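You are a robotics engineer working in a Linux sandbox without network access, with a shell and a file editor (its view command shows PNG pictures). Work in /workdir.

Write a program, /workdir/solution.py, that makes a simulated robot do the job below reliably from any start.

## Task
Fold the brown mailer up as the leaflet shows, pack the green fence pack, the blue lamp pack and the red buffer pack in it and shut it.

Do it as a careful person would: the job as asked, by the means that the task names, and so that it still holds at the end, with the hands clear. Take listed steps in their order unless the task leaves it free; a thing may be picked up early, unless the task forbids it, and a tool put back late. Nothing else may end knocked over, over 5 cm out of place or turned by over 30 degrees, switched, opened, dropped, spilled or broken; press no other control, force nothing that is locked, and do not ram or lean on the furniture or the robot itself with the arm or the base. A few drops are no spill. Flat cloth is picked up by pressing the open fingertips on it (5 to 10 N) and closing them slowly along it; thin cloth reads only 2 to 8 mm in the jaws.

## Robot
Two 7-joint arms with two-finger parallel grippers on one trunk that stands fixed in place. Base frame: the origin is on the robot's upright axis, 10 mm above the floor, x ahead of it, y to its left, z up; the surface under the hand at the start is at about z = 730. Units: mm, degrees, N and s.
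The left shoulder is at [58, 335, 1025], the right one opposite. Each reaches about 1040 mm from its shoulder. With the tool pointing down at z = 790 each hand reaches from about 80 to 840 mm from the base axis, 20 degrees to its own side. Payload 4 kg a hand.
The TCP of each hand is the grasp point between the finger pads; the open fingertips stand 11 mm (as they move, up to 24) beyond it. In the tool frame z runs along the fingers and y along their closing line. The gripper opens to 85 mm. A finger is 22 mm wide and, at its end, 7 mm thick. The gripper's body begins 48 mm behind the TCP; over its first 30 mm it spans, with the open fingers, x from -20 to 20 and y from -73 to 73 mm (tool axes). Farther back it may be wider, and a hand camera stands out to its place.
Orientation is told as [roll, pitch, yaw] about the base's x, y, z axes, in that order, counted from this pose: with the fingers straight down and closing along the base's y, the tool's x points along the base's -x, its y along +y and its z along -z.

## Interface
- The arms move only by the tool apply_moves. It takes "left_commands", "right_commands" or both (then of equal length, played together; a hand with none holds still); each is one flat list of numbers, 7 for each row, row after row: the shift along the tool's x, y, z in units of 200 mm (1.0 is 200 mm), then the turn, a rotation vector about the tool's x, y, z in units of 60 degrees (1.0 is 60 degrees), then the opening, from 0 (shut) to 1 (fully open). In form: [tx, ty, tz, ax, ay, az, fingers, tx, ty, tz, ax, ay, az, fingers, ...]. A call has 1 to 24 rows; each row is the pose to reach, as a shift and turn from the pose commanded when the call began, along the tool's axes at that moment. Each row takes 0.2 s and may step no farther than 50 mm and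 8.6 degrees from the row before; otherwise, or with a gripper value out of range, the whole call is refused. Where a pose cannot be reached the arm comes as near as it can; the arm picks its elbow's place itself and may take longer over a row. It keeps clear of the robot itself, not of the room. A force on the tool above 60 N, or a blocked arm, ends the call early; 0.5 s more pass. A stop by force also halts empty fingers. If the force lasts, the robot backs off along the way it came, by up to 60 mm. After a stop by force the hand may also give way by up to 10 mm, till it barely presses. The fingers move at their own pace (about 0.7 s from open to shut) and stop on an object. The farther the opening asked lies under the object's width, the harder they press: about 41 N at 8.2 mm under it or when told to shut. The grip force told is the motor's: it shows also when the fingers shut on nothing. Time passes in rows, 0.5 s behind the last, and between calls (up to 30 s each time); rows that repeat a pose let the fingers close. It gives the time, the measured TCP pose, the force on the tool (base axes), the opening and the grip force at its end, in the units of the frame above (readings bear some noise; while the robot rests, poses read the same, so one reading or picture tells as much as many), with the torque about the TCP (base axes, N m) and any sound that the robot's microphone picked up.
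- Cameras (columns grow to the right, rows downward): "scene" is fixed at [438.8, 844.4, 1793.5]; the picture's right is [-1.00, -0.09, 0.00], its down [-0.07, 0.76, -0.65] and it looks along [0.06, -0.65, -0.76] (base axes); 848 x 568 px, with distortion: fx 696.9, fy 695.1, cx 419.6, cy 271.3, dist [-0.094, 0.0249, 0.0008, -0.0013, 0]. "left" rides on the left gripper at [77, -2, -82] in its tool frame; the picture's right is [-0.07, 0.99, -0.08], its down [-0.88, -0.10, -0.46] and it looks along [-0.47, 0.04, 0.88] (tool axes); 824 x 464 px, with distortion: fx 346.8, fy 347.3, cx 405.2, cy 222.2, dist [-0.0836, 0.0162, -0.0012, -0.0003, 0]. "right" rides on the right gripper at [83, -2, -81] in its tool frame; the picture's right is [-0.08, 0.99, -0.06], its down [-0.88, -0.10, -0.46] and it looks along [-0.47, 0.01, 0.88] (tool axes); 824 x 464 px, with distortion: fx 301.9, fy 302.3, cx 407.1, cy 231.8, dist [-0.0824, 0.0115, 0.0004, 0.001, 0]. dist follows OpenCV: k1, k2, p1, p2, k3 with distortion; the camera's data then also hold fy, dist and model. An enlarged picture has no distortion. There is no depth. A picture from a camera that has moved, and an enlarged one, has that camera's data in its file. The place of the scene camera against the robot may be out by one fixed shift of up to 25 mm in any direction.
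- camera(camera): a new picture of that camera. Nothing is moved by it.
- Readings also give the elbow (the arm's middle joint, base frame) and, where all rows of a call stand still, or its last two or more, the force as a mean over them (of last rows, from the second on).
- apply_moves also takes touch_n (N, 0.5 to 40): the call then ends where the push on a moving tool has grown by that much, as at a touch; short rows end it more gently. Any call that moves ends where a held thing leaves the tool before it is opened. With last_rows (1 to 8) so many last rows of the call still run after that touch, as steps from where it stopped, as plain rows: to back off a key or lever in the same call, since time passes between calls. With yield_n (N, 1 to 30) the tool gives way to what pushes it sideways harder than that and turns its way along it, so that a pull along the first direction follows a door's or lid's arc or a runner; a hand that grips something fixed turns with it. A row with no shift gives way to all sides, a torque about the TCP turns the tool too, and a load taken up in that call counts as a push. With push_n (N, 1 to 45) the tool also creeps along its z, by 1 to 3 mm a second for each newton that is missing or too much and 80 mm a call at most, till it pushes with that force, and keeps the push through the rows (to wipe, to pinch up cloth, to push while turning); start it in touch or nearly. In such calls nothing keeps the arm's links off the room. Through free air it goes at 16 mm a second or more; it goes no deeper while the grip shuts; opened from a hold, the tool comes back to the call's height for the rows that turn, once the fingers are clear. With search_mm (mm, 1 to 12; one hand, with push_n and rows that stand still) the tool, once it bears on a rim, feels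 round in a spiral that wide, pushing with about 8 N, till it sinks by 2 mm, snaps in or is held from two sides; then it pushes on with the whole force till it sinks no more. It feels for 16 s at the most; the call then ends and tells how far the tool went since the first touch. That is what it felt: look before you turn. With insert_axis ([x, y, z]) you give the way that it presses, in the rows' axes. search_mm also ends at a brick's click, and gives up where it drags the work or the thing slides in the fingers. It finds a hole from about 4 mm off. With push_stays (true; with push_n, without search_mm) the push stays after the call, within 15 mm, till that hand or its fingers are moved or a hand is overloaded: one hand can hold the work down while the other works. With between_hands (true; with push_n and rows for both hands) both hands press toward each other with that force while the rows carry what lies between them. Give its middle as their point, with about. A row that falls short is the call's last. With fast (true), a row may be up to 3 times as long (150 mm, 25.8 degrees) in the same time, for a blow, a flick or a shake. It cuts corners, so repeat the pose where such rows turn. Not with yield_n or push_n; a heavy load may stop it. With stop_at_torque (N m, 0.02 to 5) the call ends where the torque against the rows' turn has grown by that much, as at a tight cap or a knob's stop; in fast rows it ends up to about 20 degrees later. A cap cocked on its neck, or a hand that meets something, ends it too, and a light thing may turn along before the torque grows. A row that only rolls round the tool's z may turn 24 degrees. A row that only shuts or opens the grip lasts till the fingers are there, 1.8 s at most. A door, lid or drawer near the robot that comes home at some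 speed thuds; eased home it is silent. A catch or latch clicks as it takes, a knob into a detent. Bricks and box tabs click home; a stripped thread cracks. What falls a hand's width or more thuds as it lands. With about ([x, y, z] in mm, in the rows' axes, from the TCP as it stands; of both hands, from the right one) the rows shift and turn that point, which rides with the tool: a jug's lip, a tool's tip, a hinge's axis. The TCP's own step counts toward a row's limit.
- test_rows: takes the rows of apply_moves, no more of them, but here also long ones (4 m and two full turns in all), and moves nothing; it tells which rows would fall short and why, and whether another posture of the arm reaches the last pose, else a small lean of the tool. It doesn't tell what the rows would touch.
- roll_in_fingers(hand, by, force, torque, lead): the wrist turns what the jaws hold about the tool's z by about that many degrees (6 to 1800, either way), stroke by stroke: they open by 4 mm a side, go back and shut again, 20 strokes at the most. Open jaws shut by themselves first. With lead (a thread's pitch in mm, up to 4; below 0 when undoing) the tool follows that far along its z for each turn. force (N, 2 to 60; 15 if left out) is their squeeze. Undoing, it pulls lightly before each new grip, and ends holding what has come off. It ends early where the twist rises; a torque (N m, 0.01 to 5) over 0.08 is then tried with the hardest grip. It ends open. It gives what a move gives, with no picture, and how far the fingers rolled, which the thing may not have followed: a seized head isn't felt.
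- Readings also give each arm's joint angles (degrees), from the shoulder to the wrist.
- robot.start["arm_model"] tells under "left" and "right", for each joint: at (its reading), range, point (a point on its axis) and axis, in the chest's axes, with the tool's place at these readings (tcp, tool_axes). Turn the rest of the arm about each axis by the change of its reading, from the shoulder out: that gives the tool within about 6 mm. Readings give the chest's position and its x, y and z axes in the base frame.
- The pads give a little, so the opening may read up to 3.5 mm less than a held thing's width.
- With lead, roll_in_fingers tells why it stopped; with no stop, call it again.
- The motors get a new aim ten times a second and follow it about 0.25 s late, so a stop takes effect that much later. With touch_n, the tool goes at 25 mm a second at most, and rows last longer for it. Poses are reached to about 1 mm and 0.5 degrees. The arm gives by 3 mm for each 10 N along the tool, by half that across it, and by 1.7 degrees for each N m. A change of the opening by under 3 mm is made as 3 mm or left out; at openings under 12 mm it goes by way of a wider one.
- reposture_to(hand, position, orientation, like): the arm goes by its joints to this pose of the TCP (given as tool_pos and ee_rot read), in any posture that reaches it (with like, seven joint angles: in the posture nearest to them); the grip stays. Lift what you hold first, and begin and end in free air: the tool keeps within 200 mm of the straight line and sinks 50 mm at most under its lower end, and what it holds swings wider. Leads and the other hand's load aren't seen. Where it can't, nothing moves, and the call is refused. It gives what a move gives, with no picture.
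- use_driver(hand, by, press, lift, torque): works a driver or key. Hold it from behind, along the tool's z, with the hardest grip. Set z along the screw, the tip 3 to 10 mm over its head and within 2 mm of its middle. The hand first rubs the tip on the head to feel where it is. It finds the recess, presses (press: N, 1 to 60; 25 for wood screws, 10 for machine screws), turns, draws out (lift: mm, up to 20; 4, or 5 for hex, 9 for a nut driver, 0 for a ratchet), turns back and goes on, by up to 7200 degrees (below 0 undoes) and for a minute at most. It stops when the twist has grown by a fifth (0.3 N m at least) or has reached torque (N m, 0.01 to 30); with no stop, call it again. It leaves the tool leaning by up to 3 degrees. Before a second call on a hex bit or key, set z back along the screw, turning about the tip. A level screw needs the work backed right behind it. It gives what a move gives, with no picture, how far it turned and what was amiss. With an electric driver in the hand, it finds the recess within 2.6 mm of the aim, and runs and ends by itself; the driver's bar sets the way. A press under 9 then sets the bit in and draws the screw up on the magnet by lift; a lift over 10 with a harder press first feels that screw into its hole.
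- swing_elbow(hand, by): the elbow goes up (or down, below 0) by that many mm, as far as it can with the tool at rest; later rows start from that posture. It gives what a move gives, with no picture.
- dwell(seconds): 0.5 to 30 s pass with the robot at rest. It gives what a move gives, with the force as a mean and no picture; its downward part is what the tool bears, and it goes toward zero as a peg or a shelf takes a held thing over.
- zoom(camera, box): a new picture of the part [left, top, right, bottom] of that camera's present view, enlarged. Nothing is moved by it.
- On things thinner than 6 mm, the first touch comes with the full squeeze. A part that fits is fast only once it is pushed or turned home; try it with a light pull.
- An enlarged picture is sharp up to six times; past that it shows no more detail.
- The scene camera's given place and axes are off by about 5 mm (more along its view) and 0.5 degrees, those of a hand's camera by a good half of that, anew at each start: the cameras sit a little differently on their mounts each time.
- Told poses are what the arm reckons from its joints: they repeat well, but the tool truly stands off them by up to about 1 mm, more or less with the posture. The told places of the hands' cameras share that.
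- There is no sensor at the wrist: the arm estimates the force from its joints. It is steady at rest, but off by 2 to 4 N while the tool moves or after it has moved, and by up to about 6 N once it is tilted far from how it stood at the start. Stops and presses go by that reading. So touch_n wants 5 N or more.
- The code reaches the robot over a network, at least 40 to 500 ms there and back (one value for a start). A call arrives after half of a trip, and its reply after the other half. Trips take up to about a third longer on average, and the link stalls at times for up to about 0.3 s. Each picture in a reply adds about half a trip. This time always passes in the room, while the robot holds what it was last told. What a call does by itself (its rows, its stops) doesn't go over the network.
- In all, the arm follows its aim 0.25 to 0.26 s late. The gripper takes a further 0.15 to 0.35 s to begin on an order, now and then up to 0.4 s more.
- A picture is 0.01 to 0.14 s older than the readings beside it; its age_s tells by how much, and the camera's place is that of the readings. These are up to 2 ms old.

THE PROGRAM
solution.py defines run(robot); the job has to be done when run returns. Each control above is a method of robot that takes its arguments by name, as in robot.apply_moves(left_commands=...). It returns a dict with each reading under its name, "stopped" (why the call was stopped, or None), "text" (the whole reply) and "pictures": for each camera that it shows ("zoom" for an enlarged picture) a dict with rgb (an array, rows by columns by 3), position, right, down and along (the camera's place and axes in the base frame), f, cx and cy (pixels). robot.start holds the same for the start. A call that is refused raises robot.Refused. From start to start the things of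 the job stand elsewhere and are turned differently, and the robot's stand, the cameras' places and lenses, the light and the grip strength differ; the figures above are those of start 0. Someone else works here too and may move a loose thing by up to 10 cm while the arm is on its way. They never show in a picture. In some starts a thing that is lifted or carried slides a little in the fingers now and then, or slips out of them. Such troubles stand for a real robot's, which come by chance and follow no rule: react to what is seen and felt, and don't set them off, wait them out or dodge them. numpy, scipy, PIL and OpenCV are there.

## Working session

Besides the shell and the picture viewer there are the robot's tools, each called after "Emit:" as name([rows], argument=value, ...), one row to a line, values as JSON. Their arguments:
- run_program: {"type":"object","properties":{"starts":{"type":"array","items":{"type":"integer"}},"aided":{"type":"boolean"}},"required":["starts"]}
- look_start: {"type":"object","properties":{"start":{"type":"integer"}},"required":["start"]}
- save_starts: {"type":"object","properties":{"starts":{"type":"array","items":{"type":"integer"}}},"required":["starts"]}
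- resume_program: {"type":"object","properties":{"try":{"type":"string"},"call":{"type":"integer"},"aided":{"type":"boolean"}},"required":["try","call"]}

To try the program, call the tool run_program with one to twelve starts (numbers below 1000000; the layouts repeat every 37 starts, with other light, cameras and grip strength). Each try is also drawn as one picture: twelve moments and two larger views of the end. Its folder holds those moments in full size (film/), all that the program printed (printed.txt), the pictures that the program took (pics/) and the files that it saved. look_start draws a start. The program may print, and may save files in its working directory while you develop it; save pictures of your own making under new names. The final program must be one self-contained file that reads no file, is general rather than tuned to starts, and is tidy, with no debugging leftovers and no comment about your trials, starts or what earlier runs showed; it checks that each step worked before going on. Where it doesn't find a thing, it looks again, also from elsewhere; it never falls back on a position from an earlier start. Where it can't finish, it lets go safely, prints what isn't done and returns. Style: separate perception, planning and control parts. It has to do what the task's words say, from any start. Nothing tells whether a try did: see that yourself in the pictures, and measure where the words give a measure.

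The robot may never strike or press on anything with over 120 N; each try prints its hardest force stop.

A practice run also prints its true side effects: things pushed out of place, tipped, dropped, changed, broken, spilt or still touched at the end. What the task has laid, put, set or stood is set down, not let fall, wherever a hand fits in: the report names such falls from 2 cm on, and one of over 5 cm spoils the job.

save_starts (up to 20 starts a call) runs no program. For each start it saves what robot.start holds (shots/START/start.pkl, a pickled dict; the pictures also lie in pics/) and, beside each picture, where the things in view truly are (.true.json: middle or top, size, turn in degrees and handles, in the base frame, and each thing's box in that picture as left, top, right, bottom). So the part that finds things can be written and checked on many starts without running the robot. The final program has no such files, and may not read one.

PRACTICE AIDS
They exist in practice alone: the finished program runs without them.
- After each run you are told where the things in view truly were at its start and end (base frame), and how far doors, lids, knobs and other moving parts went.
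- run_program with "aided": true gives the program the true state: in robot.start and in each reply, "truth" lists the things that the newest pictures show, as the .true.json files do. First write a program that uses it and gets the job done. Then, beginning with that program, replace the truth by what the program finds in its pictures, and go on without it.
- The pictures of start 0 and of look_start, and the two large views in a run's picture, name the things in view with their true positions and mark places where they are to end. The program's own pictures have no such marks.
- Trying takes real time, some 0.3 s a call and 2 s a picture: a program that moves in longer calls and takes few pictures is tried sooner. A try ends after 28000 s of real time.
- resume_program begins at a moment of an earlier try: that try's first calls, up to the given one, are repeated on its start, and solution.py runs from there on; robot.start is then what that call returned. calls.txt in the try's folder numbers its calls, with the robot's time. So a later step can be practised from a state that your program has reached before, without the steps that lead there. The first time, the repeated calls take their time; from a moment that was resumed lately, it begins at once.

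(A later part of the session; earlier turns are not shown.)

Emit:
run_program(starts=[7,2], aided=true)

```text
start 7: the program ran to its end; ended at 678 s after 304 calls; force stops 3, the hardest at 69 N; side effects: none; picture: runs/055_start7/film.png
truly, at the start (base frame, mm): brown mailer middle [537.0, 90.0, 745.0], turned -95.0 degrees; green fence pack middle [451.0, -294.0, 751.0], turned -107.0 degrees; brown mailer inside top [541.0, 90.0, 746.0], turned -95.0 degrees; blue lamp pack middle [543.0, 454.0, 751.0], turned -61.0 degrees; red buffer pack middle [421.0, 430.0, 751.0], turned -81.0 degrees; brown mailer right front ear middle [425.0, -33.0, 745.0], turned to -0.0 degrees (shut 90.0, open 0.0); brown mailer right outer wall middle [524.0, -56.0, 745.0], turned to 0.0 degrees (shut 90.0, open 0.0); brown mailer right wall top middle [521.0, -98.0, 745.0], turned to 0.0 degrees (shut 90.0, open 0.0); brown mailer right inner wall middle [517.0, -140.0, 745.0], turned to 0.0 degrees (shut 90.0, open 0.0); brown mailer front wall middle [435.0, 99.0, 745.0], turned to 0.0 degrees (shut 90.0, open 0.0); brown mailer right back ear middle [627.0, -51.0, 745.0], turned to 0.0 degrees (shut 90.0, open 0.0); brown mailer left inner wall middle [558.0, 320.0, 745.0], turned to 0.0 degrees (shut 90.0, open 0.0); blue plug middle [581.0, 496.0, 750.0], turned 66.0 degrees; brown mailer back wall middle [640.0, 81.0, 745.0], turned to -0.0 degrees (shut 90.0, open 0.0); brown mailer left wall top middle [554.0, 278.0, 745.0], turned to 0.0 degrees (shut 90.0, open 0.0); brown mailer left front ear middle [448.0, 231.0, 745.0], turned to -0.0 degrees (shut 90.0, open 0.0)
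truly, at the end (base frame, mm): brown mailer middle [498.0, 39.0, 745.0], turned -91.0 degrees; green fence pack middle [451.0, -294.0, 751.0], turned -107.0 degrees; brown mailer inside top [502.0, 39.0, 746.0], turned -91.0 degrees; blue lamp pack middle [543.0, 454.0, 751.0], turned -61.0 degrees; red buffer pack middle [421.0, 430.0, 751.0], turned -81.0 degrees; brown mailer right lid wing middle [582.0, -87.0, 883.0], turned to 6.7 degrees (shut 90.0, open 0.0); brown mailer left lid wing middle [587.0, 164.0, 883.0], turned to 1.0 degrees (shut 90.0, open 0.0); brown mailer right inner wall middle [496.0, -173.0, 810.0], turned to 1.0 degrees (shut 90.0, open 0.0); brown mailer left inner wall middle [499.0, 160.0, 830.0], turned to 54.8 degrees (shut 90.0, open 0.0); brown mailer left wall top middle [499.0, 195.0, 809.0], turned to 46.8 degrees (shut 90.0, open 0.0); brown mailer right wall top middle [496.0, -138.0, 787.0], turned to 0.9 degrees (shut 90.0, open 0.0); brown mailer tuck flap middle [604.0, 38.0, 979.0], turned to 0.2 degrees (shut 90.0, open 0.0); brown mailer left outer wall middle [499.0, 171.0, 775.0], turned to 50.7 degrees (shut 90.0, open 0.0); brown mailer right back ear middle [539.0, -65.0, 787.0], turned to 90.1 degrees (shut 90.0, open 0.0); brown mailer right outer wall middle [496.0, -102.0, 765.0], turned to 31.5 degrees (shut 90.0, open 0.0); brown mailer left back ear middle [541.0, 143.0, 787.0], turned to 88.8 degrees (shut 90.0, open 0.0)
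truly, parts that move: brown mailer right front ear turns from 90 (shut) to 0 (open) degrees: -0 at the start, -17.7 to 151.1 on the way, 89.7 at the end; brown mailer right outer wall turns from 90 (shut) to 0 (open) degrees: 0 at the start, 0 to 79.6 on the way, 31.5 at the end; brown mailer right wall top turns from 90 (shut) to 0 (open) degrees: 0 at the start, 0 to 6.6 on the way, 0.9 at the end; brown mailer right inner wall turns from 90 (shut) to 0 (open) degrees: 0 at the start, 0 to 6.2 on the way, 1 at the end; brown mailer front wall turns from 90 (shut) to 0 (open) degrees: 0 at the start, 0 to 143.1 on the way, 90.8 at the end; brown mailer right back ear turns from 90 (shut) to 0 (open) degrees: 0 at the start, -7 to 152 on the way, 90.1 at the end; brown mailer left inner wall turns from 90 (shut) to 0 (open) degrees: 0 at the start, 0 to 94.6 on the way, 54.8 at the end; brown mailer back wall turns from 90 (shut) to 0 (open) degrees: -0 at the start, -0 to 139.5 on the way, 91 at the end
x=537 y=91 yaw=-95 L=214 W=128 H=78 [-0.1  0.6 -0.5  0.   0.3  0.7]
 1a@43 F=85 ; 2a@68 F=82 B=43 lid~1 lw=1 rw=7 ; 3a@81 B=79 lid=1 ; 4a@88 ; 4a@101 B=77 x=497 y=52 yaw=-90 ; 5a@118 B=72 lfe=89 lbe=89 ; 6a@134 rfe=90 rbe=90 ; 7a@153 F=83 lo=40 ; 8a@172 ro=41 ; 10a@186 B=80 ; 10a@215 F=85 B=80 lo=51 lt=58 li=52 ;   stop 236 stopped in row 1 (left hand): the force on the tool passed its limit at 64 N (the readings
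  interrupted: stopped in row 1 (left hand): the force on the tool passed its limit at 64 N (the readings are from after the stop); the commanded pose
 10b@243 F~83 B=80 lo=51 lt=53 li=52 ;   stop 267 stopped in row 1 (left hand): the force on the tool passed its limit at 68 N (the readings
  interrupted: stopped in row 1 (left hand): the force on the tool passed its limit at 68 N (the readings are from after the stop); the commanded pose
 10c@274 F=84 B=80 lo=51 lt=47 li=55 ;   stop 297 stopped in row 1 (left hand): the force on the tool passed its limit at 69 N (the readings
  interrupted: stopped in row 1 (left hand): the force on the tool passed its limit at 69 N (the readings are from after the stop); the commanded pose
 10d@304 F~82 B=80 lo=51 lt=47 li=55 ;Not done: lock the left wall, lock the right wall, put the green pack in, put the blue pack in, put the red pack in, fold the tuck flap, fold the left

start 2: the program ran to its end; ended at 680 s after 325 calls; force stops 2, the hardest at 64 N; side effects: none; picture: runs/055_start2/film.png
truly, at the start (base frame, mm): brown mailer middle [591.0, -9.0, 739.0], turned -62.0 degrees; green fence pack middle [460.0, 345.0, 747.0], turned -69.0 degrees; brown mailer inside top [595.0, -6.0, 741.0], turned -62.0 degrees; blue lamp pack middle [565.0, -351.0, 746.0], turned 95.0 degrees; red buffer pack middle [542.0, 359.0, 745.0], turned 111.0 degrees; brown mailer left inner wall middle [478.0, 200.0, 739.0], turned to 0.0 degrees (shut 90.0, open 0.0); brown mailer left wall top middle [498.0, 163.0, 739.0], turned to 0.0 degrees (shut 90.0, open 0.0); brown mailer front wall middle [498.0, -59.0, 739.0], turned to 0.0 degrees (shut 90.0, open 0.0); brown mailer left outer wall middle [518.0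, 125.0, 739.0], turned to 0.0 degrees (shut 90.0, open 0.0); brown mailer right front ear middle [565.0, -181.0, 739.0], turned to -0.0 degrees (shut 90.0, open 0.0); brown mailer left back ear middle [616.0, 164.0, 739.0], turned to 0.0 degrees (shut 90.0, open 0.0); brown mailer left front ear middle [433.0, 64.0, 739.0], turned to -0.0 degrees (shut 90.0, open 0.0); blue plug middle [575.0, 417.0, 744.0], turned 108.0 degrees; brown mailer right outer wall middle [663.0, -142.0, 739.0], turned to 0.0 degrees (shut 90.0, open 0.0); brown mailer left lid wing middle [713.0, 207.0, 739.0], turned to 0.0 degrees (shut 90.0, open 0.0); brown mailer right wall top middle [683.0, -180.0, 739.0], turned to 0.0 degrees (shut 90.0, open 0.0)
truly, at the end (base frame, mm): brown mailer middle [524.0, -20.0, 739.0], turned -93.0 degrees; green fence pack middle [461.0, 318.0, 747.0], turned -69.0 degrees; brown mailer inside top [529.0, -20.0, 741.0], turned -93.0 degrees; blue lamp pack middle [565.0, -351.0, 746.0], turned 95.0 degrees; red buffer pack middle [542.0, 359.0, 745.0], turned 111.0 degrees; brown mailer right lid wing middle [609.0, -156.0, 881.0], turned to 1.0 degrees (shut 90.0, open 0.0); brown mailer left lid wing middle [623.0, 106.0, 881.0], turned to 1.0 degrees (shut 90.0, open 0.0); brown mailer right inner wall middle [512.0, -239.0, 803.0], turned to 0.9 degrees (shut 90.0, open 0.0); brown mailer left wall top middle [533.0, 141.0, 804.0], turned to 47.4 degrees (shut 90.0, open 0.0); brown mailer left inner wall middle [531.0, 105.0, 822.0], turned to 59.1 degrees (shut 90.0, open 0.0); brown mailer right wall top middle [514.0, -203.0, 781.0], turned to 0.8 degrees (shut 90.0, open 0.0); brown mailer tuck flap middle [634.0, -26.0, 980.0], turned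 to 0.0 degrees (shut 90.0, open 0.0); brown mailer right back ear middle [562.0, -131.0, 782.0], turned to 91.0 degrees (shut 90.0, open 0.0); brown mailer left outer wall middle [532.0, 117.0, 770.0], turned to 50.7 degrees (shut 90.0, open 0.0); brown mailer right outer wall middle [516.0, -166.0, 759.0], turned to 30.4 degrees (shut 90.0, open 0.0); brown mailer left front ear middle [487.0, 91.0, 782.0], turned to 89.3 degrees (shut 90.0, open 0.0)
truly, parts that move: brown mailer left inner wall turns from 90 (shut) to 0 (open) degrees: 0 at the start, 0 to 100.4 on the way, 59.1 at the end; brown mailer left wall top turns from 90 (shut) to 0 (open) degrees: 0 at the start, 0 to 99.6 on the way, 47.4 at the end; brown mailer front wall turns from 90 (shut) to 0 (open) degrees: 0 at the start, 0 to 143.1 on the way, 89.9 at the end; brown mailer left outer wall turns from 90 (shut) to 0 (open) degrees: 0 at the start, 0 to 90.3 on the way, 50.7 at the end; brown mailer right front ear turns from 90 (shut) to 0 (open) degrees: -0 at the start, -17.7 to 149.7 on the way, 89 at the end; brown mailer left back ear turns from 90 (shut) to 0 (open) degrees: 0 at the start, -9.4 to 150.7 on the way, 89.3 at the end; brown mailer left front ear turns from 90 (shut) to 0 (open) degrees: -0 at the start, -17.7 to 151.4 on the way, 89.3 at the end; brown mailer right outer wall turns from 90 (shut) to 0 (open) degrees: 0 at the start, 0 to 77.2 on the way, 30.4 at the end
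x=589 y=-10 yaw=-61 L=225 W=134 H=80 [-2.2 -0.6 -1.7  0.5  0.5  1.2]
 1a@43 F=85 x=593(-3) ; 2a@68 B=45 lid=0 lw=1 rw~3 x=592(-2) ; 3a@81 B=80 lid=1 ; 4a@88 ; 4a@102 B=76 x=528 y=6 yaw=-90 ; 5a@119 F=78 B=72 lfe=90 lbe=89 ; 6a@135 rfe=89 rbe=91 ; 7a@153 F=83 lo=40 ; 8a@172 ro=39 ; 10a@186 B=81 ; 10a@215 F=84 B=80 lo=51 lt=56 li=54 ;   stop 234 stopped in row 1 (left hand): the force on the tool passed its limit at 61 N (the readings
  interrupted: stopped in row 1 (left hand): the force on the tool passed its limit at 61 N (the readings are from after the stop); the commanded pose
 10b@241 F=82 B=79 lo=51 lt=50 li=55 ; 10c@297 F~84 B=80 lo=51 lt=50 li=59 ;   stop 319 stopped in row 1 (left hand): the force on the tool passed its limit at 64 N (the readings
  interrupted: stopped in row 1 (left hand): the force on the tool passed its limit at 64 N (the readings are from after the stop); the commanded pose
 10d@325 F=81 B=80 lo=51 lt=47 li=59 ;Not done: lock the left wall, lock the right wall, put the green pack in, put the blue pack in, put the red pack in, fold the tuck flap, fold the left
```

```bash
cd /workdir && wc -l src/* && cat src/00_head.py
```

```text
  137 src/00_head.py
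  249 src/10_perception.py
  131 src/11_perception.py
  597 src/20_planning.py
  146 src/30_control.py
  194 src/40_job.py
 1454 total
"""Fold a roll-end mailer from its flat blank, put three packs in it and shut it.

The file has five parts: geometry, perception, planning, control and the job itself.
Lengths are in mm, angles in degrees and forces in N.

The mailer's frame has its origin on the table under the middle of the floor panel, with u along
the front wall (to the right), v toward the lid and z up.  A side is -1 (left) or +1 (right).
"""
import re
from collections import namedtuple
from contextlib import suppress
from functools import lru_cache, partial
from itertools import product

import cv2
import numpy as np
from scipy.optimize import least_squares
from scipy.spatial.transform import Rotation

# ======================================================================================
# Geometry
# ======================================================================================

U, V, Z = np.eye(3)
SIDES = (-1, 1)
HAND = {-1: "left", 1: "right"}
WALLS = {"front": -1, "back": 1}
OPEN = 85.0           # full opening of the jaws
CAMERA = np.array([80, 0, -82])   # about where a hand camera sits in the tool frame
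SQUARE = -90          # yaw of a mailer whose front wall faces the robot

CARD = 3.0            # thickness of the card
WALL_TOP = 7.2        # width of the strip on top of a side wall
EAR_INSET = 3.3       # from the side crease in to the ears' creases
WING_INSET = 11.3     # from the side crease in to the wings' creases
LID_SHORT = 3.7       # the lid is this much shorter than the floor is wide
TUCK_SHORT = 6.3      # the tuck flap is this much shorter than the walls are high
WING_SHORT = 9.0      # and so is a wing
EAR_SHORT = 4.3       # an ear ends this far from the middle of its side
PACK_HEIGHT = 16.5    # about how thick a pack is


def sin(degrees):
    return np.sin(np.radians(degrees))


def cos(degrees):
    return np.cos(np.radians(degrees))


def unit(vector):
    return np.asarray(vector, float) / np.linalg.norm(vector)


def rot(axis, degrees):
    """Rotation matrix about a unit axis."""
    return cv2.Rodrigues(np.asarray(axis, float) * np.radians(degrees))[0]


def turn_of(matrix):
    """Rotation vector of a matrix, in degrees."""
    return Rotation.from_matrix(matrix).as_rotvec(degrees=True)


def tip_length(gap):
    """How far the fingertips stand beyond the TCP at this opening."""
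    return np.sqrt(57.15 ** 2 - (0.4875 * gap - 4.9) ** 2) - 32.94


# A hand's TCP, its axes, its opening and the force that its fingertips are to exert there.
Pose = namedtuple("Pose", "p R gap push", defaults=(np.zeros(3),))
Panel = namedtuple("Panel", "parent hinge axis outline")


@lru_cache(maxsize=8)
def blank_panels(length, width, height):
    """The convex panels of the flat blank by name, each after the one it hangs on."""
    a, b, h = length / 2, width / 2, height
    panels = {}

    def add(name, parent, hinge, outward, sideways, corners):
        hinge = np.array([*hinge, CARD / 2])
        outline = np.array([hinge + out * outward + across * sideways for out, across in corners])
        panels[name] = Panel(parent, hinge, np.cross(outward, Z), outline)

    def mirrored(*corners):
        return list(corners) + [(out, -across) for out, across in reversed(corners)]

    wall, lid, deep = a - EAR_INSET, a - WING_INSET, width - LID_SHORT
    tuck, ear, wing = h - TUCK_SHORT, b - EAR_SHORT, h - WING_SHORT
    add("floor", None, (0, -b), V, U, mirrored((0, a), (width, a)))
    add("front", "floor", (0, -b), -V, U, mirrored((0, wall), (h - 0.5, wall)))
    add("back", "floor", (0, b), V, U, mirrored((0, wall), (h, wall)))
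    add("lid", "back", (0, b + h), V, U, mirrored((0, lid), (deep, lid)))
    add("tuck", "lid", (0, b + h + deep), V, U,
        mirrored((0, lid - 4.2), (tuck - 16.5, lid - 4.9), (tuck - 5, lid - 9.9), (tuck, lid - 21.4)))
    for k, side in HAND.items():
        for name, s in WALLS.items():
            add(f"{side} {name} ear", name, (k * wall, s * b), k * U, s * V,
                [(0, 2), (ear, 2), (ear, h - 18.3), (0.56 * ear, h - 4.6), (0, h - 2.3)])
        add(f"{side} outer", "floor", (k * a, 0), k * U, V, mirrored((0, b + 1.4), (h, b + 1.4)))
        add(f"{side} top", f"{side} outer", (k * (a + h), 0), k * U, V, mirrored((0, b + 1.4), (WALL_TOP, b + 1.4)))
        add(f"{side} inner", f"{side} top", (k * (a + h + WALL_TOP), 0), k * U, V,
            mirrored((0, b - 2.8), (h - 2.3, b - 5.8)))
        add(f"{side} wing", "lid", (k * lid, b + h), k * U, V,
            [(0, 2.4), (0.3 * wing, 0.045 * width), (0.65 * wing, 0.18 * width), (wing, 0.43 * width),
             (wing, 0.74 * width), (0, deep - 5.6)])
    return panels


def ear_keys(k):
    return [f"{HAND[k]} {wall} ear" for wall in WALLS]


def side_keys(k):
    return [f"{HAND[k]} {part}" for part in ("outer", "top", "inner")]


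def flat_mailer(**values):
    """A mailer's state: its place (x, y, z, yaw), its size (L, W, H) and each crease's angle."""
    return {**dict.fromkeys(blank_panels(values["L"], values["W"], values["H"]), 0.0), **values}


def posed_panels(state):
    """The outline and the normal of each panel in the base frame."""
    placed = {None: (rot(Z, state["yaw"]), np.array([state["x"], state["y"], state["z"]]))}
    posed = {}
    for name, panel in blank_panels(state["L"], state["W"], state["H"]).items():
        turn, shift = placed[panel.parent]
        if state[name]:
            fold = rot(panel.axis, state[name])
            turn, shift = turn @ fold, shift + turn @ (panel.hinge - fold @ panel.hinge)
        placed[name] = turn, shift
        posed[name] = panel.outline @ turn.T + shift, turn[:, 2]
    return posed
```

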